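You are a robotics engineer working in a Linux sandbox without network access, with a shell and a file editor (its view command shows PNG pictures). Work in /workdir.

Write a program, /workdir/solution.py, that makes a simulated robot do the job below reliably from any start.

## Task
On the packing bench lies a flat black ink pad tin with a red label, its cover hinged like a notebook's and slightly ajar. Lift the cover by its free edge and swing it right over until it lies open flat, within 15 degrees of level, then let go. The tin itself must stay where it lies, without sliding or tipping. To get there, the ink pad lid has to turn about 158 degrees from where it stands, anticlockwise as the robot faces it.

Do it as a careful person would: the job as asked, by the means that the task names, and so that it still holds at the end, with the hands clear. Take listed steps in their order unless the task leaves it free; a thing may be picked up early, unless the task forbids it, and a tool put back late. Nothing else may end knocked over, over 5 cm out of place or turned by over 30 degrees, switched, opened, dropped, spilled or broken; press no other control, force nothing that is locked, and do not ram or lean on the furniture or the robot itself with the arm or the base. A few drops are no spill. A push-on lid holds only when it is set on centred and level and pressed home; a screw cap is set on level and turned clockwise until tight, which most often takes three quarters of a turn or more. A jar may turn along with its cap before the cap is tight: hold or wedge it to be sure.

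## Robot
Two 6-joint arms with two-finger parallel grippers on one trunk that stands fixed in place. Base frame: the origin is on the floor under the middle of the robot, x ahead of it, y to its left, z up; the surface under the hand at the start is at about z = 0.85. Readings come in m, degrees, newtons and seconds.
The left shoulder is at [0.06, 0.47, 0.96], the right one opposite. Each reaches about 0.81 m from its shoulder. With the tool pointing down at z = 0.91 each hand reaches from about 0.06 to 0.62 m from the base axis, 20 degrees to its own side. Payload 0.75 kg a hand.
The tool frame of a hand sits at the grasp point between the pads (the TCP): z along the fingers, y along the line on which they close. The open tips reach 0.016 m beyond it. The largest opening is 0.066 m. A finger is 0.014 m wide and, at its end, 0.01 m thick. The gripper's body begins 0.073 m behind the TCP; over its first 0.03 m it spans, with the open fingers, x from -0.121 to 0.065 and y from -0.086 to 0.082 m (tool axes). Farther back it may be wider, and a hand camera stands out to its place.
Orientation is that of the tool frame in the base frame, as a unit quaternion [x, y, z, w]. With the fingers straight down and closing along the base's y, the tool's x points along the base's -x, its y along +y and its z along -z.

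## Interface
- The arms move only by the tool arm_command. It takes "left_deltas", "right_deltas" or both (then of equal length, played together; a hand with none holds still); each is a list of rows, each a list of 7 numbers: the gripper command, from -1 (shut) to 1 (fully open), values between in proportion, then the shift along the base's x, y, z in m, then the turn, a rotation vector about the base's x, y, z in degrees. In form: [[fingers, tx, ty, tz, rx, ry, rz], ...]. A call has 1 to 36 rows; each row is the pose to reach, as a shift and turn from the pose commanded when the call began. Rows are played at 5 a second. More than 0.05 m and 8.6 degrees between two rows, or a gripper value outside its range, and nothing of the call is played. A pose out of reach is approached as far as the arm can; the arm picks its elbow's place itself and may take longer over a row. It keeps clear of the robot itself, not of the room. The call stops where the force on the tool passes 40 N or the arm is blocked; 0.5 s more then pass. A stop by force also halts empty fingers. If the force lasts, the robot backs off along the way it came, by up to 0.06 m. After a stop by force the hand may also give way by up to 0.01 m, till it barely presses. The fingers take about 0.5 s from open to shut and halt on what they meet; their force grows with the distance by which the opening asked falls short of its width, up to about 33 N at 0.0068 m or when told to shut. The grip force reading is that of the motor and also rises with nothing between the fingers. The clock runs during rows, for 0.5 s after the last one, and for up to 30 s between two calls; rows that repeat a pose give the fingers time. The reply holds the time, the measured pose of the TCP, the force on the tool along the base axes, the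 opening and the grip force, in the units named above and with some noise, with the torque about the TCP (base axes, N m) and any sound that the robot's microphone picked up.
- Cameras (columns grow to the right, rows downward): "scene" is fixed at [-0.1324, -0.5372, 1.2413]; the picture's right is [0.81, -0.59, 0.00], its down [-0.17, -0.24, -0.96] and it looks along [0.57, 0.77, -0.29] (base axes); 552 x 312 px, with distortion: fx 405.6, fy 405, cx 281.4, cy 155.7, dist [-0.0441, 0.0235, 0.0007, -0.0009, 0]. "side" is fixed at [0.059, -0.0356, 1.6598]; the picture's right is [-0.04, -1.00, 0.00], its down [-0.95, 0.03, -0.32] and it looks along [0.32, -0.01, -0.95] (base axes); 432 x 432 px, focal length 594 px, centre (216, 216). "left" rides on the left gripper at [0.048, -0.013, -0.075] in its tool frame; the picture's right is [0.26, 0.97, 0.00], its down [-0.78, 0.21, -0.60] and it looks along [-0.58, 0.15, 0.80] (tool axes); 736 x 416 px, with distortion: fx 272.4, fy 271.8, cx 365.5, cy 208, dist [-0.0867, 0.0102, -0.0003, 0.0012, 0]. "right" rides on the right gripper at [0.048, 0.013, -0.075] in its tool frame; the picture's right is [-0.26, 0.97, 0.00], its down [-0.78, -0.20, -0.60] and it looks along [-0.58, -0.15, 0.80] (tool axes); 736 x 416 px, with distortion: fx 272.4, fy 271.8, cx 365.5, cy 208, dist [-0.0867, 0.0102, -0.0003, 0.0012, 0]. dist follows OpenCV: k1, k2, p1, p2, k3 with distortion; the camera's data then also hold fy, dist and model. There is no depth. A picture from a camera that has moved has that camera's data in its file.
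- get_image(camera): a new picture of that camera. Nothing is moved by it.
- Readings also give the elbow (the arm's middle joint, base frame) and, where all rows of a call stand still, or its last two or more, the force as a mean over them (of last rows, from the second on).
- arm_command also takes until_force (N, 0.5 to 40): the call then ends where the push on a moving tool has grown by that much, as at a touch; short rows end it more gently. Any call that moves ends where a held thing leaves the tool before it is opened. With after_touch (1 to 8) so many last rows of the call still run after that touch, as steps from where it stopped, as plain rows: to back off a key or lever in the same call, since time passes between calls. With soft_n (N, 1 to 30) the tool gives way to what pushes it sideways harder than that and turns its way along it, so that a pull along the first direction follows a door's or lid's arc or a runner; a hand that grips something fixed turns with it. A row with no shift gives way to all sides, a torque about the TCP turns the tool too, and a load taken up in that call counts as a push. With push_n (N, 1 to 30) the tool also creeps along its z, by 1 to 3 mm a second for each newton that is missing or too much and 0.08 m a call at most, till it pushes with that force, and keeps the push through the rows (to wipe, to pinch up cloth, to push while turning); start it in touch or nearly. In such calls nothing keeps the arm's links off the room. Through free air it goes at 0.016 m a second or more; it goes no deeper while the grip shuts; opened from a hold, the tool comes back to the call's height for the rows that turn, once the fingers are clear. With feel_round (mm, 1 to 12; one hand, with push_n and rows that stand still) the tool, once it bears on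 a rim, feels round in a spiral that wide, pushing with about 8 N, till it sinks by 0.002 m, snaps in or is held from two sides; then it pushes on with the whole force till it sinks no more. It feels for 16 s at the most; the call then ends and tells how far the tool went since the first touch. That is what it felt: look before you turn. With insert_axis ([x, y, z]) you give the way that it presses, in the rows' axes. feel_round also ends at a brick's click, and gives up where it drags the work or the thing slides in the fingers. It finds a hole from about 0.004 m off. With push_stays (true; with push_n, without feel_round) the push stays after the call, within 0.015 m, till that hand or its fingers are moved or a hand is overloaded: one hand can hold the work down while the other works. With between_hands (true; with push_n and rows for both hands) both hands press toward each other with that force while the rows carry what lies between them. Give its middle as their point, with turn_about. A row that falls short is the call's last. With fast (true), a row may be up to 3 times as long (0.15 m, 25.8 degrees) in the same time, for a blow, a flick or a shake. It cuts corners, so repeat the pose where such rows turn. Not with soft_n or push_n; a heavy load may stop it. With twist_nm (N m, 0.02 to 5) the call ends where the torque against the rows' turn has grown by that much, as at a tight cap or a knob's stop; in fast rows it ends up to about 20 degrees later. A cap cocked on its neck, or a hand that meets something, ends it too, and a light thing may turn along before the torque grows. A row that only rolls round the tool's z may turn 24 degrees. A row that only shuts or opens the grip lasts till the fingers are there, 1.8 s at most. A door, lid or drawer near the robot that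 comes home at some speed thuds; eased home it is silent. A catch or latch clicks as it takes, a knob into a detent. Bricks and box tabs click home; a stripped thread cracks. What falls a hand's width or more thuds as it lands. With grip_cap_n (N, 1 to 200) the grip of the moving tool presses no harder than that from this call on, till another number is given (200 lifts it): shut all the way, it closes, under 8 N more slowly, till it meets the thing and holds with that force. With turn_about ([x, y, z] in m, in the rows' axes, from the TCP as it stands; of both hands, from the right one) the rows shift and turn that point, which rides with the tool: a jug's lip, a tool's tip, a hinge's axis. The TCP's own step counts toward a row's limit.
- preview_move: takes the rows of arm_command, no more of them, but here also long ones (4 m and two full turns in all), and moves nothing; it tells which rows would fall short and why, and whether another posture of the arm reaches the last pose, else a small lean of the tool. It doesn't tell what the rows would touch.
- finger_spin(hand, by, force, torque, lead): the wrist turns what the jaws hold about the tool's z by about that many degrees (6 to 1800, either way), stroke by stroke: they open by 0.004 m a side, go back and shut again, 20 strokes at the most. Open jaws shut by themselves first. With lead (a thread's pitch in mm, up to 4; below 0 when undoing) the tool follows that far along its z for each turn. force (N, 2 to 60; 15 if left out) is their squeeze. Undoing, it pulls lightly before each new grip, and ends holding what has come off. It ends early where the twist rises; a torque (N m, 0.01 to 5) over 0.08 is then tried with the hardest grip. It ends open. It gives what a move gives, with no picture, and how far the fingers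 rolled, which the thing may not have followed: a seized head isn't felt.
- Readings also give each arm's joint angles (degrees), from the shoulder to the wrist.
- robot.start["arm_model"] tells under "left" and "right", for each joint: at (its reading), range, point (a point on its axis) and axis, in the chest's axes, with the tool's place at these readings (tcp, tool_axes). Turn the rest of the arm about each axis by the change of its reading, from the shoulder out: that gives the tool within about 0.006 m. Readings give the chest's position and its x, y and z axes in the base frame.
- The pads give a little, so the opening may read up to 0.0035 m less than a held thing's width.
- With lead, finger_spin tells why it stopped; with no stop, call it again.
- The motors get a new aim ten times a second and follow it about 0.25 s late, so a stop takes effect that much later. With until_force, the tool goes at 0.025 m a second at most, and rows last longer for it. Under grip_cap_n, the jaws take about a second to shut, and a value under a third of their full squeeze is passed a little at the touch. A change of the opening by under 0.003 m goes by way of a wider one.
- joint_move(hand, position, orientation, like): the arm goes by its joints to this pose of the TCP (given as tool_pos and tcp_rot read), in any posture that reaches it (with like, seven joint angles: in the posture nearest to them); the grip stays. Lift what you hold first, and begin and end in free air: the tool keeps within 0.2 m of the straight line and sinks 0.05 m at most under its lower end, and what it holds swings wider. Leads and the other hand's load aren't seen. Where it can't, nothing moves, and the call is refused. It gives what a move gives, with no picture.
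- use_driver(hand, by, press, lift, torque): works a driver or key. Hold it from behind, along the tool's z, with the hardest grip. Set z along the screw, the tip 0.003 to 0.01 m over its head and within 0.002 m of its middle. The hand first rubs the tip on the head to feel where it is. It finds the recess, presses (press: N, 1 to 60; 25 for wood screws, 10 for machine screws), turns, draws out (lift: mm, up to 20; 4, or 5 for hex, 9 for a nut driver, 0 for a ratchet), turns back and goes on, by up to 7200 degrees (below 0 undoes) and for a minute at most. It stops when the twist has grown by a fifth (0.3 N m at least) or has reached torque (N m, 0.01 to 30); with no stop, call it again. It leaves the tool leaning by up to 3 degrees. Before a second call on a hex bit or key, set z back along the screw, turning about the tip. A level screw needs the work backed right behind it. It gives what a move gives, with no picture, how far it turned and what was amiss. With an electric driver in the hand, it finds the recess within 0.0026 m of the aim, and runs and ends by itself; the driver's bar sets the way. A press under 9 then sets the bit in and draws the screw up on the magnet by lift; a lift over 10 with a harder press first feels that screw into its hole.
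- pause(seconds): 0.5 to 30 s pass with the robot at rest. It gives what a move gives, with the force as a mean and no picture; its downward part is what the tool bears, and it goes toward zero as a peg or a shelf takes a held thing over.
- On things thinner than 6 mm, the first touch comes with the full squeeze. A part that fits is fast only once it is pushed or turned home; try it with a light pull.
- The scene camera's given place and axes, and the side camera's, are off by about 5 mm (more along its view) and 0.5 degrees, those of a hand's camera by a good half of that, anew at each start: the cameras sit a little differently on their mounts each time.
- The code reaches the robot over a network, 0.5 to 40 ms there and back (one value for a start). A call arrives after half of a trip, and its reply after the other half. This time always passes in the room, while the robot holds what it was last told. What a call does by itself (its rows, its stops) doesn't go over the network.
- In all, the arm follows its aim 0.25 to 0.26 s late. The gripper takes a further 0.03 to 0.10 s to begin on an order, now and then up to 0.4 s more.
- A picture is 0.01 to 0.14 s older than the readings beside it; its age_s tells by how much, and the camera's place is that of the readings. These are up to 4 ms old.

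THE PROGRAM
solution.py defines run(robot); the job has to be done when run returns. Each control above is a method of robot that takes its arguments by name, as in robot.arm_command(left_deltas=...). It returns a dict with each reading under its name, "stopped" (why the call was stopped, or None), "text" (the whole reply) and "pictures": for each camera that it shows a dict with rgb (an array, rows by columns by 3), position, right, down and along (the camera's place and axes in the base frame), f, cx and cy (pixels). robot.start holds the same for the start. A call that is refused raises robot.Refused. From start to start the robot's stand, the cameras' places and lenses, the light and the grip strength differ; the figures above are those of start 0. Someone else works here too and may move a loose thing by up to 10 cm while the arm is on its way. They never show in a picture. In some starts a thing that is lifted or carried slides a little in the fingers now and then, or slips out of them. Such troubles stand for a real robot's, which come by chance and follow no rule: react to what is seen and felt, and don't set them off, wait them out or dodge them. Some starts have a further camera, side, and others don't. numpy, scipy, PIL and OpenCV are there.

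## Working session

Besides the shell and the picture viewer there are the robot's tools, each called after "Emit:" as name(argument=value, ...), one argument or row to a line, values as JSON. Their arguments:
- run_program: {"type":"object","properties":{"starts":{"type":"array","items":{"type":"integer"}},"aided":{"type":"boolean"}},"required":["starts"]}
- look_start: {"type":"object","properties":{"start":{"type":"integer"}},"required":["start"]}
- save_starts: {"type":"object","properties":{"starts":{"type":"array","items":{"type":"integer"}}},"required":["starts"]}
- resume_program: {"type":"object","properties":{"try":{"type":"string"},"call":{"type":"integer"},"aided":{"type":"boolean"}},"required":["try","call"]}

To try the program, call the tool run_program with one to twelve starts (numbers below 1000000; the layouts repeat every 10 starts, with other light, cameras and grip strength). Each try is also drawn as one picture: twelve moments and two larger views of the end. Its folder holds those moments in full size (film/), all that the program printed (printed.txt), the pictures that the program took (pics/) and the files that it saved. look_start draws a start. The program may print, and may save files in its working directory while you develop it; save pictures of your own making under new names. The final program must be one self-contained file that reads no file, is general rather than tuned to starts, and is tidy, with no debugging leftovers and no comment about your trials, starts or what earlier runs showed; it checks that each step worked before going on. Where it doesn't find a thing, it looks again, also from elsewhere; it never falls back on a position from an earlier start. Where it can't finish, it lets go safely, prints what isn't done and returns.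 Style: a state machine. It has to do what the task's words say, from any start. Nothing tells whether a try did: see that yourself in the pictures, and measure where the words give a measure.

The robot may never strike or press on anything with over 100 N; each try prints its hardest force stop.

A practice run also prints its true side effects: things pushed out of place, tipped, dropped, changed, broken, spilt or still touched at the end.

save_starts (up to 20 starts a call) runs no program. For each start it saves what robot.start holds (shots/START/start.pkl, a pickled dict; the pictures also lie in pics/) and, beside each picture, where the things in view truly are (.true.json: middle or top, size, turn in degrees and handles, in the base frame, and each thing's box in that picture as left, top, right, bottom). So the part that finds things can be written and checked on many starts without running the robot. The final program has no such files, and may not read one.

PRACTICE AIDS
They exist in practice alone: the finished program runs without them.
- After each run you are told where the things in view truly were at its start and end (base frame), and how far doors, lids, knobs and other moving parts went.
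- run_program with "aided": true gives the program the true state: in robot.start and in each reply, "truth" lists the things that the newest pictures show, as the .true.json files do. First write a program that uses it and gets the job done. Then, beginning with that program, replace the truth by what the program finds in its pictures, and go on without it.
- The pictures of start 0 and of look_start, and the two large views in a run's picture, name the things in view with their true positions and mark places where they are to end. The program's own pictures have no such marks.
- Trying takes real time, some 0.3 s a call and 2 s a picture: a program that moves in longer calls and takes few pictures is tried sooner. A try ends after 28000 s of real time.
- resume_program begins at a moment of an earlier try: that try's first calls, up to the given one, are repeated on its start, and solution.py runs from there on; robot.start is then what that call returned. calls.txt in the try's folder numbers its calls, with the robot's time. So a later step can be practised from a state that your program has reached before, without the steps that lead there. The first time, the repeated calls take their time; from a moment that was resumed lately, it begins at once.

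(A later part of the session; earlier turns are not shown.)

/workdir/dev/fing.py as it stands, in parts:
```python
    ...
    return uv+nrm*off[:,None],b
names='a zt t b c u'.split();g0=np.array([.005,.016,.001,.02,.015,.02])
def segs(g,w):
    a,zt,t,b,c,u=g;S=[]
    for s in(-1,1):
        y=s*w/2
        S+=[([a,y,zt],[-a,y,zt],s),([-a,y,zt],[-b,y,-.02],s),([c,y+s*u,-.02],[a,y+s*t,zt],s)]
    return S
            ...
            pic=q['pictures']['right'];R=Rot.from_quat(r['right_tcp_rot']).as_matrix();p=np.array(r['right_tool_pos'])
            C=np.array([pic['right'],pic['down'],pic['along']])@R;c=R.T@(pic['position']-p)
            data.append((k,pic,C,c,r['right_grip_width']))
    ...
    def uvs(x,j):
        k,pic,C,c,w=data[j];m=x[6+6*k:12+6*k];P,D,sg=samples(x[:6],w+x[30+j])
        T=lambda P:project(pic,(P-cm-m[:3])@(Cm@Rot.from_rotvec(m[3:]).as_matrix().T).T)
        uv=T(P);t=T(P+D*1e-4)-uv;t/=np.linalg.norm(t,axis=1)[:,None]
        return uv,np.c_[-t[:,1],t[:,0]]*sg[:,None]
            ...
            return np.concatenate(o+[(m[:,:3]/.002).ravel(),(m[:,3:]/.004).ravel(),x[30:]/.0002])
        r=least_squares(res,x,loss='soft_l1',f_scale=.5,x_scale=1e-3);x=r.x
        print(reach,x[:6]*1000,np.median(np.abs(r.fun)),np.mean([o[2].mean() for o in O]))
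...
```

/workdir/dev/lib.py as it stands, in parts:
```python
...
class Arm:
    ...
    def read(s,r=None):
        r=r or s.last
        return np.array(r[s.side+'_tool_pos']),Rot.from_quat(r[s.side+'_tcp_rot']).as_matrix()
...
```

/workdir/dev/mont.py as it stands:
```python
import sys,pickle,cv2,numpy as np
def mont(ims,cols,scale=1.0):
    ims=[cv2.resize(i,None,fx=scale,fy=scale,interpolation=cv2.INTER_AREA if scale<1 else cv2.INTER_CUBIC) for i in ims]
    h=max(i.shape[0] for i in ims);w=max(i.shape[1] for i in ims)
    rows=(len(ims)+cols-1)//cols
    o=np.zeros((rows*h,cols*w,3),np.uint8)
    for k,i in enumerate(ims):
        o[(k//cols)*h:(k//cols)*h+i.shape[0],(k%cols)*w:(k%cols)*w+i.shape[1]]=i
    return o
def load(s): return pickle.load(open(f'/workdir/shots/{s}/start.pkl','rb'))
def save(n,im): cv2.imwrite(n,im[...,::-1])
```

View /workdir/dev/m.png

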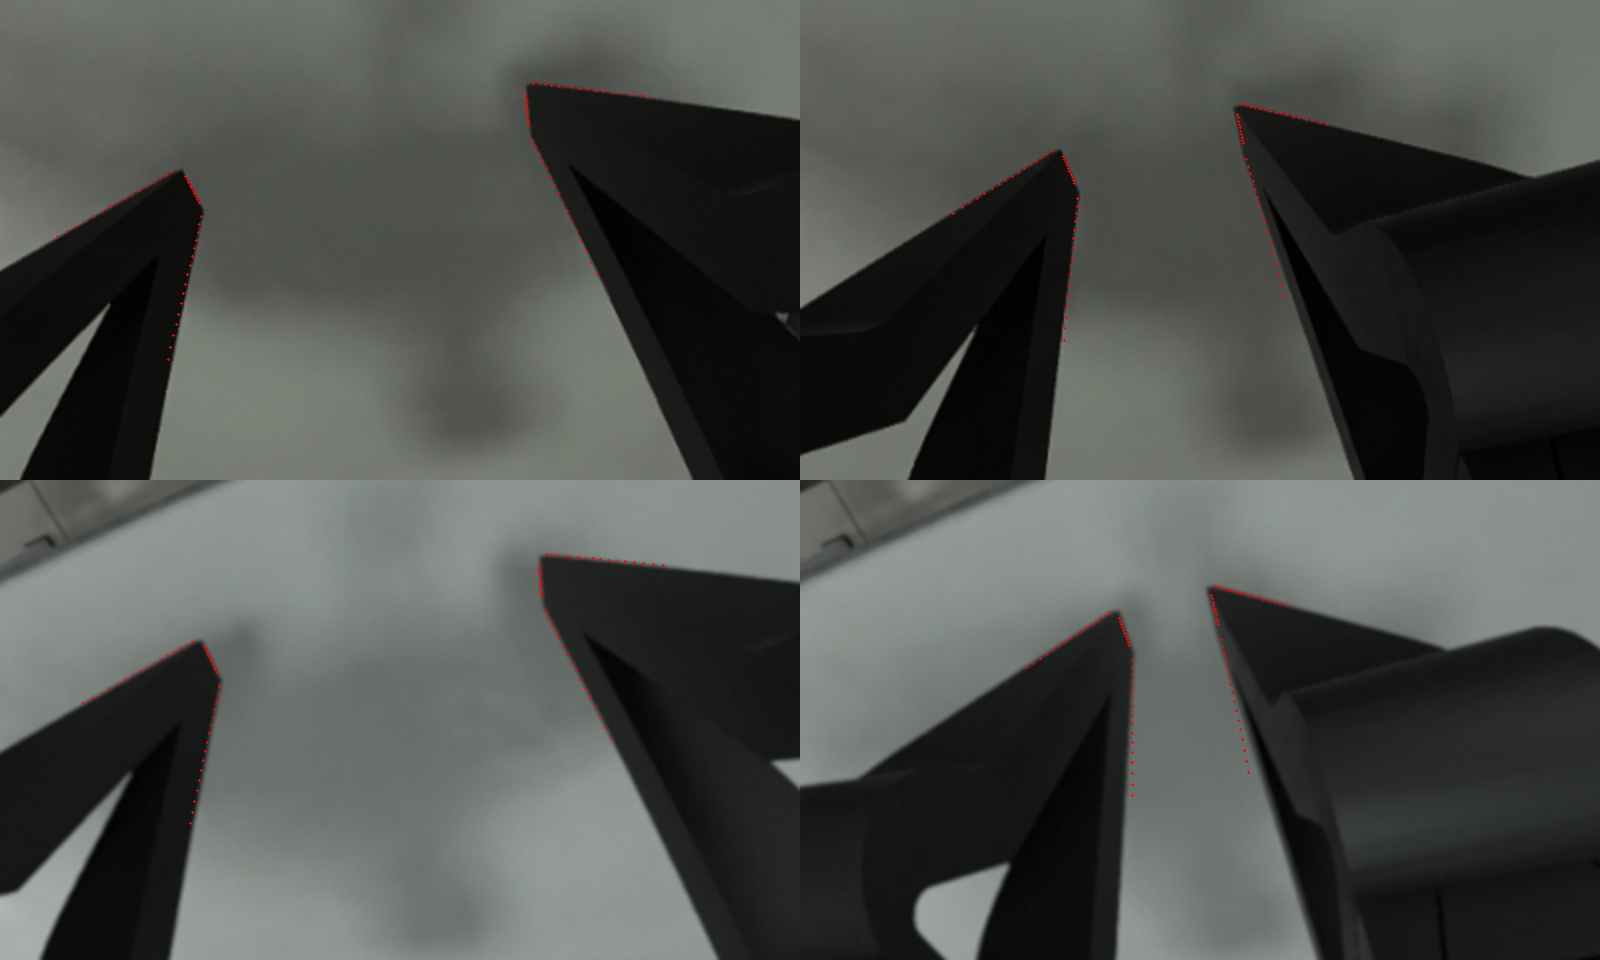

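```bash
cd /workdir/dev; python3 - <<'E'
s=open('fing.py').read()
s=s.replace("g0=np.array([.005,.016,.001,.02,.015,.02])","g0=np.array([.005,.016,.001,.014,.014,.014,0.0,.003,0])")
s=s.replace("a,zt,t,b,c,u=g;S=[]","a,zt,t,b,c,u,e,v,tz=g;S=[]")
s=s.replace("y=s*w/2","y=s*(w/2+e)").replace("[-b,y,-.02]","[-b,y+s*v,-.02]").replace("S+=[([a,y,zt],","S+=[([a,y,zt+tz],").replace("[a,y+s*t,zt]","[a,y+s*t,zt+tz]")
s=s.replace("x[6+6*k:12+6*k]","x[9+6*k:15+6*k]").replace("x[:6]","x[:9]").replace("x[30+j]","x[33+j]").replace("x[6:30]","x[9:33]").replace("x[30:]","x[33:]")
s=s.replace("loss='soft_l1',f_scale=.5,","loss='soft_l1',f_scale=1.,").replace("x[33:]/.0002]","x[33:]/.0002,[x[8]/.0001]]")
open('fing.py','w').write(s)
E
python3 fing.py
```

```text
[[-0.2562, 0.9666, -0.0007], [-0.7756, -0.206, -0.5967], [-0.5769, -0.1523, 0.8025]] [ 48.23  12.74 -74.6 ] [0.2  0.14 0.14]
16 [ 5.02 17.54  1.98 18.44 13.56 18.19  0.03  3.86  3.07] 0.14555976693907574 0.9976190476190474
12 [ 4.88 18.79  1.95 18.67 12.69 18.69 -0.06  3.83 -0.02] 0.08602489518571865 1.0
8 [ 4.92 18.57  2.02 18.65 12.68 18.67 -0.05  3.83  0.  ] 0.07739681583636075 1.0
4 [ 4.92 18.58  2.01 18.66 12.68 18.69 -0.05  3.83  0.  ] 0.07809346379312111 1.0
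2 [ 4.92 18.58  2.02 18.66 12.68 18.7  -0.05  3.83  0.  ] 0.07807392864980642 1.0
2 [ 4.92 18.58  2.02 18.66 12.68 18.7  -0.05  3.83  0.  ] 0.07816005681758757 1.0
[[-2.53  3.33  1.69]
 [-2.21  0.29 -1.45]
 [-0.22 -2.35 -5.27]
 [-5.22  3.13  3.62]] [[ 0.16 -0.   -0.08]
 [ 0.15  0.04 -0.04]
 [ 0.13 -0.03  0.28]
 [-0.09 -0.14  0.04]] [ 0.31 -0.13 -0.11 -0.01 -0.05  0.26 -0.   -0.14  0.1  -0.08  0.29 -0.04 -0.13 -0.06 -0.13  0.09  0.04  0.1   0.17 -0.27]
```

View /workdir/dev/m.png

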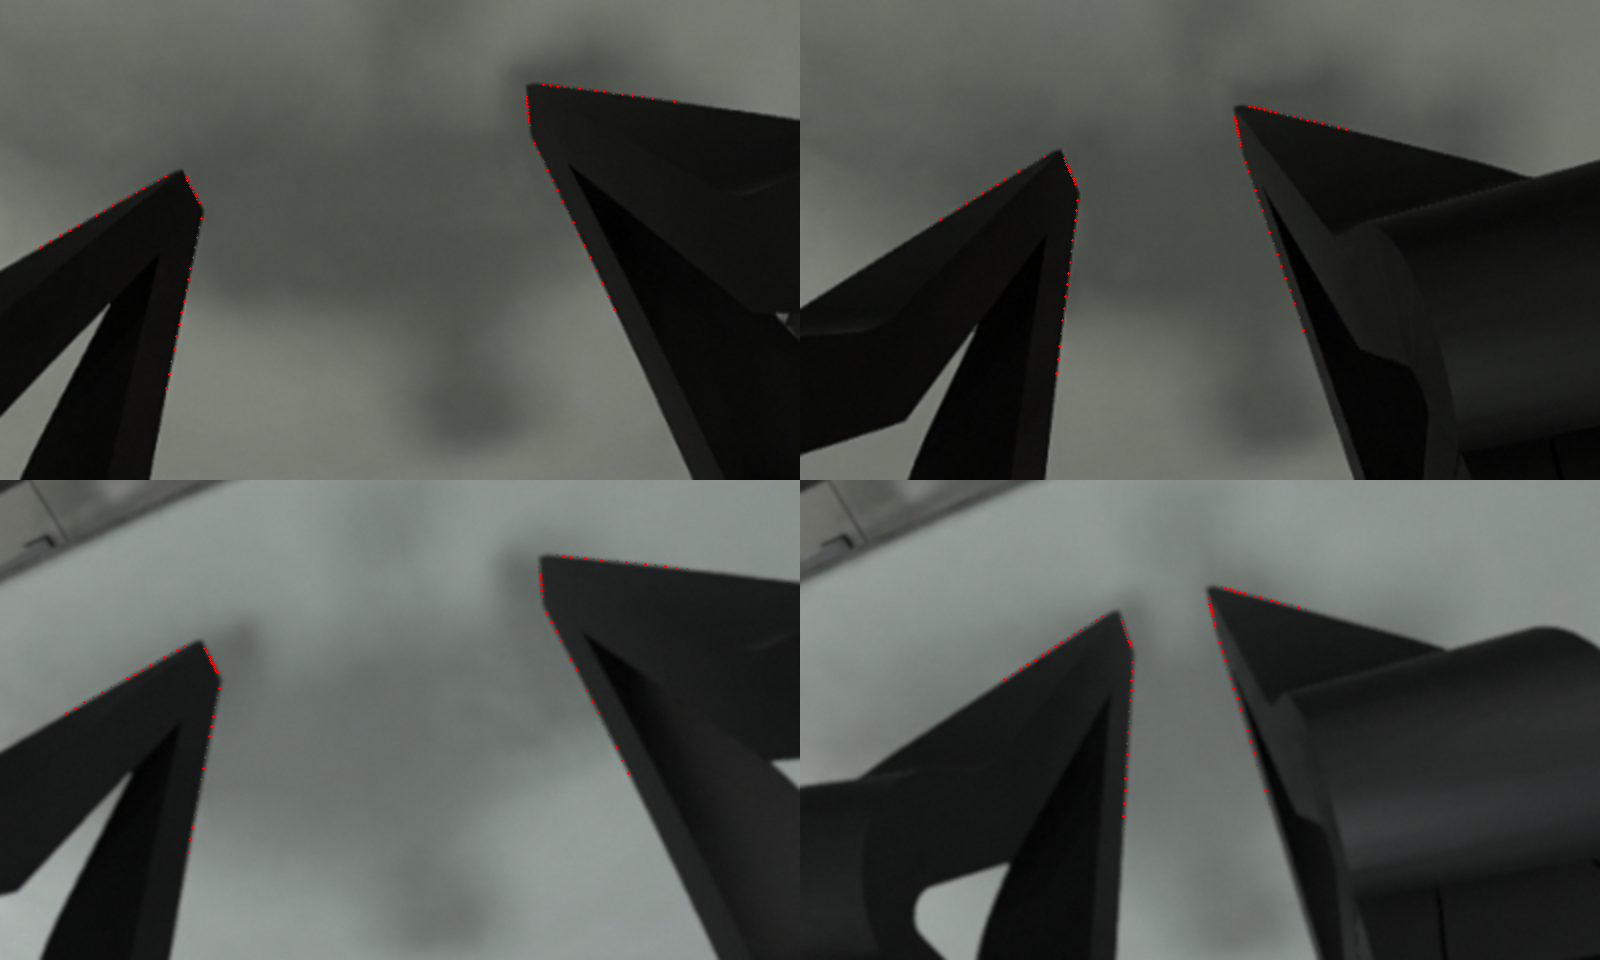

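```bash
cd /workdir/dev; cat > vis.py <<'E'
import cv2
import numpy as np
from scipy.ndimage import gaussian_filter1d, map_coordinates
from scipy.spatial.transform import Rotation

BENCH_Z = 0.85
HINGE_HEIGHT = 0.010
AJAR = 17.0
BENCH, BLACK, RED = range(3)
# Boxes as (low corner, high corner, colour). Tin frame: origin in the middle of the hinge, x along it,
# y away from the tray, z up. The cover's boxes are given for the shut tin.
TRAY_BOXES = [((-0.055, -0.074, -0.010), (0.055, -0.002, 0.0), BLACK),
              ((-0.051, -0.070, -0.005), (0.051, -0.006, 0.0035), RED)]
COVER_BOXES = [((-0.055, -0.074, 0.0), (0.055, -0.002, 0.007), BLACK),
               ((-0.015, -0.080, 0.003), (0.015, -0.073, 0.0045), BLACK),
               ((-0.047, -0.065, 0.0069), (0.047, -0.011, 0.0071), RED)]
OPENING = 0.066
# Outline of the fingertip on the tool's +y side: outer edge, end, inner edge.
FINGER_OUTLINE = np.array([[0.0127, 0.0187, -0.0226], [0.0049, 0.002, 0.016], [0.0049, 0.0, 0.016],
                           [-0.0049, 0.0, 0.016], [-0.0187, 0.0038, -0.0226]]) + [0, OPENING / 2, 0]


def turn(vector):
    return cv2.Rodrigues(np.asarray(vector, float))[0]


def turn_vector(matrix):
    return Rotation.from_matrix(matrix).as_rotvec()


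def about_x(degrees):
    return turn([np.radians(degrees), 0, 0])


def about_z(degrees):
    return turn([0, 0, np.radians(degrees)])


def unit(vectors):
    return vectors / np.maximum(np.linalg.norm(vectors, axis=-1, keepdims=True), 1e-12)


class View:
    """A picture and its camera."""

    def __init__(self, picture):
        rgb = picture["rgb"].astype(float)
        self.rgb = rgb
        self.light = rgb[..., 1]
        self.red = rgb[..., 0] - rgb[..., 1]
        self.position = np.array(picture["position"], float)
        self.axes = Rotation.from_matrix([picture["right"], picture["down"], picture["along"]]).as_matrix()
        self.focal = np.array([picture["f"], picture.get("fy", picture["f"])])
        self.centre = np.array([picture["cx"], picture["cy"]])
        self.dist = np.array(picture.get("dist", np.zeros(5)), float)
        self.hidden = np.zeros(self.light.shape, np.uint8)

    def project(self, points):
        local = (points - self.position) @ self.axes.T
        x, y = np.clip(local[:, :2] / np.maximum(local[:, 2:], 1e-3), -2.5, 2.5).T
        k1, k2, p1, p2, k3 = self.dist
        r2 = x * x + y * y
        gain = 1 + r2 * (k1 + r2 * (k2 + r2 * k3))
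        bent = np.c_[x * gain + 2 * p1 * x * y + p2 * (r2 + 2 * x * x),
                     y * gain + p1 * (r2 + 2 * y * y) + 2 * p2 * x * y]
        return bent * self.focal + self.centre

    def on_plane(self, pixels, height):
        """Where the pixels' rays meet a level plane; None if they do not."""
        matrix = np.array([[self.focal[0], 0, self.centre[0]], [0, self.focal[1], self.centre[1]], [0, 0, 1]])
        flat = cv2.undistortPoints(np.asarray(pixels, float).reshape(-1, 1, 2), matrix, self.dist)[:, 0]
        rays = np.c_[flat, np.ones(len(flat))] @ self.axes
        if rays[:, 2].max() > -0.05:
            return None
        return self.position + rays * ((height - self.position[2]) / rays[:, 2:])

    def shows(self, pixels):
        rows, columns = self.light.shape
        inside = np.all((pixels > 3) & (pixels < [columns - 4, rows - 4]), axis=1)
        column, row = np.clip(np.round(pixels), 0, [columns - 1, rows - 1]).astype(int).T
        return inside & (self.hidden[row, column] == 0)

    def sample(self, pixels, is_red):
        where = [pixels[..., 1], pixels[..., 0]]
        light, red = (map_coordinates(plane, where, order=1, mode="nearest") for plane in (self.light, self.red))
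        return np.where(is_red, red, light)

    def find_edges(self, pixels, normals, is_red, reach):
        """The strongest rise along each normal within reach: its place and whether it is a clear edge."""
        steps = np.arange(-reach - 2, reach + 2.01, 0.5)
        profile = self.sample(pixels[:, None] + normals[:, None] * steps[:, None], is_red[:, None])
        slope = 2 * gaussian_filter1d(profile, 1.5, axis=1, order=1)
        nearness = np.exp(-0.5 * (steps / (1.2 * reach)) ** 2)
        peaks = (slope[:, 4:-4] >= slope[:, 3:-5]) & (slope[:, 4:-4] >= slope[:, 5:-3])
        best = 4 + np.argmax((slope * nearness)[:, 4:-4] * peaks, axis=1)
        index = np.arange(len(best))
        before, top, after = (slope[index, best + k] for k in (-1, 0, 1))
        shift = steps[best] + 0.25 * np.clip((before - after) / np.minimum(before - 2 * top + after, -1e-6), -1, 1)
        return pixels + normals * shift[:, None], (top > 3) & peaks[index, best - 4]


def fit_outline(view, outline, spread, reaches):
    """Fit parameters, which start at zero with the given prior spread, so that an outline lies on the picture's edges.

    outline(parameters) gives a function from parameters to pixels, the edges' normals and which are red edges.
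    Returns the parameters, the share of the outline that was matched and the number of matched points.
    """
    parameters = np.zeros(len(spread))
    matched = np.zeros(0, bool)
    for reach in reaches:
        place, normals, is_red = outline(parameters)
        if len(normals) < 12:
            return parameters, 0.0, 0
        targets, clear = view.find_edges(place(parameters), normals, is_red, reach)
        misfit = lambda values: ((place(values) - targets) * normals).sum(axis=1)
        for _ in range(4):
            residual = misfit(parameters)
            jacobian = np.array([(misfit(parameters + step) - residual) / 1e-3 for step in np.diag(spread * 1e-3)]).T
            weight = clear / (1 + (residual / (0.25 * reach)) ** 2) ** 2
            normal = jacobian.T @ (jacobian * weight[:, None]) + np.eye(len(spread))
            parameters = parameters - spread * np.linalg.solve(normal, jacobian.T @ (weight * residual) + parameters / spread)
        matched = clear & (np.abs(misfit(parameters)) < 1.0)
    return parameters, matched.mean(), int(matched.sum())


class Tin:
    """The tin's pose and its cover's angle in degrees."""

    def __init__(self, position, axes, angle):
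        self.position, self.axes, self.angle = np.array(position, float), axes, angle
        self.quality, self.support = 0.0, 0

    def changed(self, change):
        return Tin(self.position + change[:3], turn(change[3:6]) @ self.axes, self.angle + change[6])

    def boxes(self):
        cover = self.axes @ about_x(-self.angle)
        return ([(np.array(low), np.array(high), colour, self.axes, False) for low, high, colour in TRAY_BOXES]
                + [(np.array(low), np.array(high), colour, cover, True) for low, high, colour in COVER_BOXES])

    def place(self, points, on_cover):
        turned = np.where(on_cover[:, None], points @ about_x(-self.angle).T, points)
        return turned @ self.axes.T + self.position

    def cast(self, origin, rays):
        """The colour and the distance of what each ray meets first."""
        colours, nearest = np.full(len(rays), BENCH), np.full(len(rays), np.inf)
        for low, high, colour, axes, _ in self.boxes():
            start, way = (origin - self.position) @ axes, rays @ axes
            way = np.where(np.abs(way) < 1e-9, 1e-9, way)
            first, second = (low - start) / way, (high - start) / way
            enter, leave = np.minimum(first, second).max(axis=1), np.maximum(first, second).min(axis=1)
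            hit = (enter < leave) & (enter > 0) & (enter < nearest)
            colours[hit], nearest[hit] = colour, enter[hit]
        return colours, nearest

    def outline(self, view):
        """The edge points that show a contrast: (points, on cover, normals toward the brighter side, red edge)."""
        points, along, on_cover = box_edges()
        world = self.place(points, on_cover)
        distance = np.linalg.norm(world - view.position, axis=1)
        rays = (world - view.position) / distance[:, None]
        across = unit(np.cross(rays, self.place(points + along, on_cover) - world)) / view.focal[0]
        far_a, near_a, near_b, far_b = (self.cast(view.position, rays + k * across) for k in (-2.0, -0.1, 0.1, 2.0))
        a, b = near_a[0], near_b[0]
        pixels = view.project(world)
        keep = ((a != b) & (a == far_a[0]) & (b == far_b[0]) & view.shows(pixels)
                & (np.minimum(near_a[1], near_b[1]) > distance - 0.002))
        is_red = (a != BENCH) & (b != BENCH)
        rises = np.where(np.where(is_red, b == RED, b == BENCH), 1.0, -1.0)
        tangent = unit(view.project(self.place(points + 1e-4 * along, on_cover)) - pixels)
        normals = np.c_[-tangent[:, 1], tangent[:, 0]]
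        sideways = view.project(world + across * distance[:, None]) - pixels
        normals *= (rises * np.sign((normals * sideways).sum(axis=1)))[:, None]
        return points[keep], on_cover[keep], normals[keep], is_red[keep]

    def fitted(self, view, shift=0.02, tilt=6.0, swing=10.0, reaches=(10, 8, 6, 4, 3, 2, 2)):
        def outline(change):
            points, on_cover, normals, is_red = self.changed(change).outline(view)
            return lambda values: view.project(self.changed(values).place(points, on_cover)), normals, is_red

        spread = np.array([shift] * 3 + [np.radians(tilt)] * 3 + [swing])
        change, quality, support = fit_outline(view, outline, spread, reaches)
        tin = self.changed(change)
        tin.quality, tin.support = quality, support
        return tin


def box_edges(spacing=0.003):
    """Points on the edges of the tin's boxes: (points, edge directions, whether they are on the cover)."""
    points, along, on_cover = [], [], []
    for boxes, cover in ((TRAY_BOXES, False), (COVER_BOXES, True)):
        for low, high, _ in boxes:
            for axis in range(3):
                run = np.arange(low[axis] + spacing, high[axis] - spacing / 2, spacing)
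                second, third = (axis + 1) % 3, (axis + 2) % 3
                for u in (low[second], high[second]):
                    for v in (low[third], high[third]):
                        edge = np.zeros((len(run), 3))
                        edge[:, axis], edge[:, second], edge[:, third] = run, u, v
                        points.append(edge)
                        along.append(np.tile(np.eye(3)[axis], (len(run), 1)))
                        on_cover.append(np.full(len(run), cover))
    return np.vstack(points), np.vstack(along), np.concatenate(on_cover)


def find_tin(view, tilt):
    """The ajar tin, from a red patch of the label's size that the whole model confirms; None if there is none."""
    red, others = view.rgb[..., 0], view.rgb[..., 1:].max(axis=2)
    mask = ((red > 1.7 * others) & (red - others > 18)).astype(np.uint8)
    label_middle = about_x(-AJAR) @ np.mean(COVER_BOXES[2][:2], axis=0)
    best = None
    for contour in cv2.findContours(mask, cv2.RETR_EXTERNAL, cv2.CHAIN_APPROX_NONE)[0]:
        if cv2.contourArea(contour) < 80:
            continue
        patch = view.on_plane(contour[:, 0], BENCH_Z + HINGE_HEIGHT + label_middle[2])
        if patch is None:
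            continue
        corners = cv2.boxPoints(cv2.minAreaRect(patch[:, :2].astype(np.float32)))
        short, long = sorted((corners[1] - corners[0], corners[2] - corners[1]), key=np.linalg.norm)
        if not (0.05 < np.linalg.norm(long) < 0.16 and 0.015 < np.linalg.norm(short) < 0.11):
            continue
        yaw = (np.degrees(np.arctan2(long[1], long[0])) + 90) % 180 - 90
        middle = np.append(corners.mean(axis=0), patch[0, 2])
        for twist in (0, -15, 15):
            axes = about_z(yaw + twist)
            tin = Tin(middle - axes @ label_middle, axes, AJAR).fitted(view, tilt=tilt, swing=3.0)
            if tin.quality > 0.5 and (best is None or tin.quality > best.quality):
                best = tin
            if tin.quality > 0.85:
                break
    return best


def finger_outlines(position, axes):
    return [(FINGER_OUTLINE * [1, side, 1]) @ axes.T + position for side in (-1, 1)]


def camera_offset(view, position, axes):
    """How far the hand camera sits from its given place (tool axes), from the open fingertips; None if unclear."""
    points, along = [], []
    for outline in finger_outlines(np.zeros(3), np.eye(3)):
        for first, count, low, high in ((0, 16, 0.3, 0.95), (2, 10, 0.2, 0.8), (3, 16, 0.05, 0.7)):
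            edge = (outline[first + 1] - outline[first])
            points.append(outline[first] + np.linspace(low, high, count)[:, None] * edge)
            along.append(np.tile(unit(edge) * np.sign(outline[0, 1]), (count, 1)))
    points, along = np.vstack(points), np.vstack(along)
    place = lambda offset: view.project((points - offset) @ axes.T + position)

    def outline(offset):
        tangent = unit(place(offset - 1e-4 * along) - place(offset))
        return place, np.c_[-tangent[:, 1], tangent[:, 0]], np.zeros(len(points), bool)

    offset, quality, _ = fit_outline(view, outline, np.full(3, 0.005), (28, 20, 12, 6, 3, 2))
    return offset, quality


def hide_fingers(view, position, axes):
    for outline in finger_outlines(position, axes):
        back, outer, _, inner, root = view.project(outline)
        wedge = [outer + 600 * unit(back - outer), outer, inner, inner + 600 * unit(root - inner)]
        wedge.append(wedge[0] + wedge[3] - outer)
        cv2.fillPoly(view.hidden, [np.round(wedge).astype(np.int32)], 1)
    view.hidden = cv2.dilate(view.hidden, np.ones((9, 9), np.uint8))
E
cat > tv.py <<'E'
from mont import *
from vis import *
import json,time,sys
np.set_printoptions(precision=1,suppress=True,linewidth=190)
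def pose(r,side='right'): return np.array(r[side+'_tool_pos']),Rotation.from_quat(r[side+'_tcp_rot']).as_matrix()
def draw(view,tin,size=260,z=2):
    pts,oc,n,red=tin.outline(view);uv=view.project(tin.place(pts,oc))
    im=(255*(view.rgb/255)**.6).astype(np.uint8);im[view.hidden>0,2]=120
    c=uv.mean(0) if len(uv) else np.array([300,200]);o=np.clip(c-size/2,0,np.maximum(np.array(im.shape[1::-1])-size,0)).astype(int)
    im=cv2.resize(im[o[1]:o[1]+size,o[0]:o[0]+size],None,fx=z,fy=z)
    for u,r in zip(uv,red): cv2.circle(im,tuple(int(round(v)) for v in ((u-o+.5)*z-.5)),1,(255,255,0) if r else (0,255,0),-1)
    return im
def hand_view(pic,r,off):
    v=View(pic);p,R=pose(r);v.position=v.position+R@off;hide_fingers(v,p,R);return v
if __name__=='__main__':
  for s in range(20):
    d=load(s);piv=np.array([o for o in json.load(open(f'../shots/{s}/pics/000_scene.true.json'))['things'] if o['name']=='ink pad lid'][0]['pivot'])
    off,q=camera_offset(View(d['pictures']['right']),*pose(d))
    out=f'{s:2d} mount {off*1000} {q:.2f}'
    for c in ('scene','side','right'):
        t0=time.time()
        v=View(d['pictures'][c]) if c!='right' else hand_view(d['pictures'][c],d,off)
        t=find_tin(v,6 if c=='right' else 1)
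        out+=f' | {c} '+('None' if t is None else f'{(t.position-piv)*1000} {np.degrees(turn_vector(t.axes))} {t.angle:.1f} q{t.quality:.2f} n{t.support}')
    print(out)
E
time python3 tv.py
```

```text
 0 mount [-2.6  3.3 -1. ] 0.79 | scene [  1.4   3.6 -10.5] [-0.3  0.7  0.3] 17.5 q0.99 n216 | side [  5.6  -2.9 -13.5] [ 0.1 -0.3 -0.3] 19.7 q0.87 n277 | right [11.5  4.7  0.5] [ 1.6  1.1 -5.5] 17.9 q0.98 n228
 1 mount [-2.5  0.2 -4.5] 0.81 | scene [-12.7  -2.7  -8.2] [-0.3  0.5  0.3] 17.4 q0.97 n273 | side [  7.4  -5.8 -17.4] [ 0.  -0.4 -0.2] 20.2 q0.91 n288 | right [ 19.4  -7.5 -12.9] [-3.5 -4.5  0.9] 17.7 q1.00 n236
 2 mount [-4.4  1.4  1.7] 0.69 | scene [-19.   -6.4  -3.7] [0.5 0.7 0.1] 18.1 q0.86 n270 | side [ -0.5  -0.7 -16.6] [ 0.1 -0.2 -0. ] 18.9 q0.91 n285 | right [ -1.2  -7.9 -12. ] [-2.6  0.2  5. ] 17.7 q1.00 n211
 3 mount [-4.4  0.6 -3.7] 0.83 | scene [12.5 -4.   0.4] [ 0.8 -0.1  0.1] 17.3 q1.00 n325 | side [ -2.3  -8.1 -11.9] [-0.2  0.5  0.5] 18.9 q1.00 n286 | right [  1.3  -8.2 -10.4] [ 0.   1.3 -0.3] 19.2 q1.00 n282
 4 mount [-5.   3.2 -0.9] 0.83 | scene [-18.4  -5.1 -10.1] [-0.   0.3  0.3] 18.3 q0.93 n284 | side [ -3.7  -2.4 -16.5] [-0.2  0.1  0.1] 18.5 q1.00 n313 | right [-3.1 -7.9 -5.8] [-1.9  3.2 -0.6] 17.1 q1.00 n232
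 5 mount [-0.2 -3.  -8. ] 0.79 | scene [11.8  6.4 -2.8] [0.  0.1 0.3] 17.5 q1.00 n217 | side [-2.   1.8 -6.9] [-0.2 -0.2  0.2] 18.7 q0.79 n243 | right [ -2.9 -10.8  -5.9] [ 0.1  4.5 -2. ] 18.8 q1.00 n260
 6 mount [-5.4  3.2  0.6] 1.00 | scene [ 7.8  7.5 -7.8] [-0.2 -0.1 -0.5] 17.5 q1.00 n215 | side [  2.4   4.2 -14.1] [-0.1  0.   0.3] 18.2 q1.00 n277 | right [25.6 -0.3  0.1] [-2.8 -0.5 -2.9] 16.2 q0.57 n107
 7 mount [-5.7  0.3  0.4] 0.77 | scene [-10.2  -9.6 -10. ] [ 0.   0.2 -0.4] 17.1 q0.98 n281 | side [ 1.  -2.2 -7.6] [ 0.   0.2 -0.2] 18.8 q0.99 n280 | right [10.  -1.9 -7.8] [-2.4 -1.7  1.2] 17.3 q0.99 n234
 8 mount [-3.3  1.2 -4.8] 0.64 | scene [-4.6  0.2 -2.6] [-0.2 -0.2  0.3] 17.8 q1.00 n340 | side [ 3.7 -1.5 -6.5] [ 0.2 -0.2 -0. ] 19.2 q0.90 n284 | right [ 6.1 -3.1 -4.2] [-2.1  0.5 -2.3] 17.0 q0.67 n137
 9 mount [-3.  -1.  -2.7] 0.69 | scene [-4.4  4.4 -0.4] [-0.  -0.1 -0.1] 17.9 q0.97 n250 | side [ 4.9 -2.7 -5.3] [ 0.4 -0.4 -0. ] 18.0 q1.00 n323 | right [ 20.4 -13.9 -10.3] [-2.6 -1.9  1.1] 18.7 q1.00 n278
10 mount [-2.5 -0.3 -4.8] 0.98 | scene [-12.2  -7.6  -7.4] [-0.3  0.3  1. ] 18.1 q1.00 n333 | side [  3.   -1.  -14.4] [-0.1  0.1 -0. ] 18.8 q1.00 n314 | right [20.9  8.6  2.9] [ 2.1 -0.  -5.3] 18.0 q0.99 n279
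11 mount [-1.6 -0.2 -5.7] 0.75 | scene [-6.5 -2.3 -2.8] [-0.2  0.3  0.1] 17.4 q1.00 n310 | side [ 5.2  1.4 -9.9] [ 0.1 -0.2  0.1] 18.6 q1.00 n314 | right [ 18.3  -9.1 -12.3] [-4.3 -4.   1.2] 17.7 q0.99 n225
12 mount [-2.1 -0.5 -4. ] 0.80 | scene [ 1.5  0.1 -5.5] [-0.  -0.3  0.2] 18.0 q0.99 n249 | side [ -4.9   7.4 -14.6] [-0.2 -0.1  0.1] 18.5 q0.98 n293 | right [ 8.5 -5.8 -8.1] [-2.  -1.1  4.1] 18.2 q1.00 n221
13 mount [-0.2  1.6 -0.3] 0.94 | scene None | side [ 8.8 -0.7 -7.5] [-0.1 -0.4 -0.1] 19.0 q1.00 n317 | right [ 1.9 -8.2 -9.1] [-0.3  1.4 -0.4] 19.1 q1.00 n297
14 mount [-8.2 -2.   2.4] 0.74 | scene [15.  -3.3  0.5] [ 0.6 -0.2  0.3] 17.7 q1.00 n279 | side [ 7.7 -2.  -8.1] [-0.  -0.5  0.1] 19.8 q0.92 n292 | right [-3.9 -8.1 -5.4] [-1.1  3.5 -0.5] 17.9 q0.97 n183
15 mount [-1.8  0.4  0.7] 0.69 | scene [ 0.8 -1.9  3.4] [ 0.7 -0.2  0.7] 17.7 q1.00 n326 | side [  1.    0.1 -15.2] [-0.1  0.1 -0.3] 19.4 q0.91 n270 | right [ -2.4 -11.4  -6.8] [-0.4  4.5 -1.9] 18.4 q0.97 n234
16 mount [ 1.3 -0.4 -3.9] 1.00 | scene [-5.  -3.3 -5.4] [-0.2  0.1  0.4] 18.1 q1.00 n328 | side [  4.8   1.6 -11.9] [ 0.1 -0.3  0.1] 18.3 q1.00 n321 | right [17.5  3.2 -4.6] [-0.4 -1.1 -3.6] 17.9 q0.99 n298
17 mount [-6.7  0.7  1.3] 0.70 | scene [-10.4  -3.4   1.3] [0.6 0.7 0.1] 18.1 q0.92 n291 | side [ 8.8  4.8 -6.9] [-0.2 -0.3 -0.1] 19.0 q0.95 n300 | right [ 8.8 -1.8 -8.3] [-2.1 -1.9  1.7] 17.6 q1.00 n193
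18 mount [-0.4 -0.4  1.9] 0.82 | scene [-13.2   3.6  -6. ] [-0.1  0.3 -0.2] 18.3 q1.00 n317 | side [-1.7  7.5 -8.5] [-0.1 -0.1  0.1] 18.1 q0.78 n244 | right [12.5 -2.1 -4.6] [-0.1 -0.2 -3. ] 18.9 q1.00 n258
19 mount [-1.6  1.1 -1. ] 0.87 | scene [-9.5 -0.8 -0.6] [0.2 0.1 0.1] 16.7 q0.84 n265 | side [ -0.9  -4.6 -12.8] [-0.3  0.   0.3] 19.7 q0.68 n212 | right [ 15.  -11.3  -8.2] [-3.3 -1.8  2.4] 18.8 q0.97 n185
real	0m30.677s
user	0m28.854s
sys	0m0.554s
```

```bash
cd /workdir/dev; cat > geo.py <<'E'
import vis
from tv import *
from scipy.optimize import least_squares
np.set_printoptions(precision=2,suppress=True,linewidth=190)
data=[]
for s in (0,1,5,6):
    st,L,L2=pickle.load(open(f'../runs/005_start{s}/log.pkl','rb'))
    off,q=camera_offset(View(L[0][1]['pictures']['right']),*pose(L[0][0]))
    print(s,off*1000,q,[camera_offset(View(q['pictures']['right']),*pose(r))[0]*1000 for r,q in L2[:2]])
    for r,q in L2:
        v=hand_view(q['pictures']['right'],r,off);t=find_tin(v,6)
        if t is None: print('none');continue
        data.append([v,t,17.4,s,r])
L=pickle.load(open('../runs/002_start2/log.pkl','rb'));off,q=camera_offset(View(L[5][3]['pictures']['right']),*pose(L[5][2]))
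for l in L[:10]:
    v=hand_view(l[3]['pictures']['right'],l[2],off);t=find_tin(v,6)
    if t is None: print('none');continue
    data.append([v,t,17.4,2,l[2]])
L=pickle.load(open('../runs/003_start2/log.pkl','rb'));t=None
for l,ang,dy in zip(L,[17.4,17.4,17.4,17.4,29.6,55.4,87.3,118,147.9,167.3,169],[0,0,0,0,5,2,0,0,0,0,0]):
    v=hand_view(l[3]['pictures']['right'],l[2],off)
    t=find_tin(v,6) if t is None else Tin(t.position+[0,dy/1000,0],t.axes,ang).fitted(v,.005,2,2)
    data.append([v,t,ang,22,l[2]])
for v,t,a,s,r in data:
    p,R=pose(r);tip=p+R@[0,-.033,.016];tt=t.axes.T@(tip-t.position)
    print(s,'pivot',(tip-tt)*1000,'rot',np.degrees(turn_vector(t.axes)),'ang %.1f/%.1f q %.2f n %d'%(t.angle,a,t.quality,t.support),'tip',tt*1000)
save('m.png',mont([draw(d[0],d[1],300,1.5) for d in data[-11:]+data[:5]],4))
pickle.dump(data,open('geo.pkl','wb'))
E
python3 geo.py
```

```text
0 [-2.42  3.08 -0.91] 1.0 [array([-2.28,  3.13, -1.41]), array([-2.31,  3.22, -1.5 ])]
1 [-2.53  0.34 -3.82] 1.0 [array([-2.35,  0.15, -3.9 ]), array([-2.67,  0.1 , -3.66])]
5 [-0.14 -2.79 -7.97] 1.0 [array([ 0.06, -2.87, -8.17]), array([ 0.06, -3.21, -8.37])]
6 [-5.16  3.37  0.59] 1.0 [array([-4.96,  3.67, -0.17]), array([-4.99,  3.27, -0.  ])]
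0 pivot [358.96 -59.66 857.95] rot [ 2.03  0.95 -6.06] ang 18.6/17.4 q 0.87 n 249 tip [-70.4  -68.98  97.52]
0 pivot [363.12 -61.09 862.43] rot [ 0.95  3.38 -5.75] ang 17.3/17.4 q 0.99 n 239 tip [ -34.58 -139.51   60.28]
0 pivot [364.7  -64.45 861.37] rot [-0.06  4.82 -4.74] ang 17.3/17.4 q 0.98 n 242 tip [ -24.37 -114.46   29.2 ]
0 pivot [364.57 -64.4  859.64] rot [ 0.13  4.77 -4.71] ang 17.5/17.4 q 0.94 n 202 tip [ -7.81 -97.18  22.38]
1 pivot [369.18  39.96 853.84] rot [-2.34 -4.79  1.45] ang 18.6/17.4 q 1.00 n 302 tip [-79.95 -67.27 103.26]
1 pivot [360.84  40.72 850.29] rot [-4.3  -3.11  4.24] ang 17.1/17.4 q 0.99 n 248 tip [ -33.51 -140.72   72.34]
1 pivot [348.75  45.75 847.67] rot [-3.51 -2.44  5.45] ang 17.3/17.4 q 0.98 n 213 tip [ -10.23 -124.17   45.75]
1 pivot [345.07  47.19 848.03] rot [-3.75 -2.31  5.49] ang 17.1/17.4 q 0.93 n 166 tip [  11.13 -109.21   37.37]
5 pivot [365.35 -23.04 858.86] rot [-0.85  3.78 -2.58] ang 18.4/17.4 q 0.82 n 252 tip [-75.25 -54.6   96.01]
5 pivot [364.23 -13.92 860.58] rot [ 0.61  4.96 -1.13] ang 17.4/17.4 q 0.99 n 240 tip [ -36.65 -136.45   61.97]
5 pivot [368.89  -8.81 867.72] rot [ 2.53  3.87 -0.91] ang 17.3/17.4 q 0.98 n 237 tip [ -29.07 -119.07   22.81]
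5 pivot [370.85  -7.09 883.25] rot [-5.2   3.53 -0.95] ang 9.1/17.4 q 0.88 n 215 tip [ -15.66 -105.22   -2.62]
6 pivot [362.   -57.49 857.5 ] rot [ 0.09 -0.51 -3.3 ] ang 18.5/17.4 q 0.89 n 252 tip [-71.44 -70.11  97.81]
6 pivot [363.01 -59.42 858.37] rot [-0.56  1.23 -2.53] ang 17.6/17.4 q 0.98 n 235 tip [ -34.57 -141.11   63.23]
6 pivot [361.19 -60.49 856.95] rot [-1.04  2.27 -1.61] ang 17.4/17.4 q 0.98 n 237 tip [ -21.25 -115.72   31.64]
6 pivot [360.81 -60.29 856.37] rot [-1.01  2.32 -1.36] ang 17.6/17.4 q 0.85 n 219 tip [  -4.65 -100.81   23.66]
2 pivot [369.03 -14.77 855.88] rot [-3.49 -1.77  4.65] ang 17.9/17.4 q 0.86 n 267 tip [ -9.24 -68.44 146.53]
2 pivot [370.4  -15.64 858.83] rot [-3.   -0.51  4.48] ang 17.8/17.4 q 0.86 n 146 tip [ 17.69 -65.7   96.74]
2 pivot [365.74 -13.48 854.41] rot [-1.91 -1.76  5.74] ang 17.5/17.4 q 0.97 n 144 tip [  -8.65 -151.44   41.57]
2 pivot [363.39 -11.16 855.1 ] rot [-1.45 -2.66  5.41] ang 17.5/17.4 q 0.94 n 183 tip [  -5.06 -121.98   23.39]
2 pivot [370.27 -15.15 860.62] rot [-3.42 -0.38  4.98] ang 17.2/17.4 q 0.99 n 164 tip [ -12.   -168.49  102.75]
2 pivot [373.28 -17.87 857.88] rot [-2.83 -1.1   5.12] ang 17.5/17.4 q 0.93 n 237 tip [-104.51  -68.8    36.76]
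2 pivot [372.93 -17.76 857.59] rot [-2.38 -0.74  4.79] ang 18.0/17.4 q 0.96 n 283 tip [-86.53 -67.23  78.71]
2 pivot [372.43 -17.01 857.9 ] rot [-2.49 -0.1   4.49] ang 17.6/17.4 q 0.85 n 202 tip [-16.23 -65.09 105.7 ]
2 pivot [366.96 -35.9  844.44] rot [1.41 1.67 4.21] ang 17.7/17.4 q 0.71 n 210 tip [ -7.63 -18.87 108.17]
2 pivot [374.03 -15.31 860.21] rot [-3.62  2.84  2.54] ang 18.0/17.4 q 0.72 n 193 tip [-14.4  -37.68  94.33]
22 pivot [362.5   -9.7  855.77] rot [-1.22 -3.24  5.01] ang 17.4/17.4 q 0.90 n 217 tip [  -5.58 -109.72   33.73]
22 pivot [362.42 -10.29 856.14] rot [-1.1  -3.28  5.02] ang 17.4/17.4 q 0.89 n 216 tip [ -8.27 -94.35  17.01]
22 pivot [362.68 -10.52 856.13] rot [-1.06 -3.31  5.04] ang 17.5/17.4 q 0.86 n 204 tip [ -8.62 -74.62  14.02]
22 pivot [362.78 -11.15 855.1 ] rot [-1.1  -3.22  5.08] ang 17.4/17.4 q 0.86 n 195 tip [ -9.96 -65.9   18.95]
22 pivot [363.3   -7.04 854.3 ] rot [-1.38 -2.97  3.65] ang 29.8/29.6 q 0.84 n 192 tip [ -9.67 -57.67  31.85]
22 pivot [363.69  -5.49 854.65] rot [-1.38 -2.92  1.42] ang 55.4/55.4 q 0.77 n 139 tip [ -9.93 -36.09  54.91]
22 pivot [365.46  -4.55 852.83] rot [-3.09 -3.1   2.22] ang 85.5/87.3 q 0.66 n 139 tip [-8.99 -0.19 67.44]
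22 pivot [367.83  -5.88 852.14] rot [-1.9  -3.35  1.98] ang 116.7/118.0 q 0.75 n 96 tip [-12.62  31.29  52.81]
22 pivot [368.68  -7.89 853.73] rot [ 0.32 -3.24  2.04] ang 148.2/147.9 q 0.86 n 106 tip [-13.08  50.64  29.31]
22 pivot [369.15  -8.57 855.27] rot [-0.75 -2.83  2.28] ang 168.3/167.3 q 0.99 n 86 tip [-14.15  55.93  12.3 ]
22 pivot [369.77  -9.9  854.43] rot [-0.85 -2.7   2.11] ang 170.1/169.0 q 0.72 n 120 tip [-16.3   37.46  66.7 ]
```

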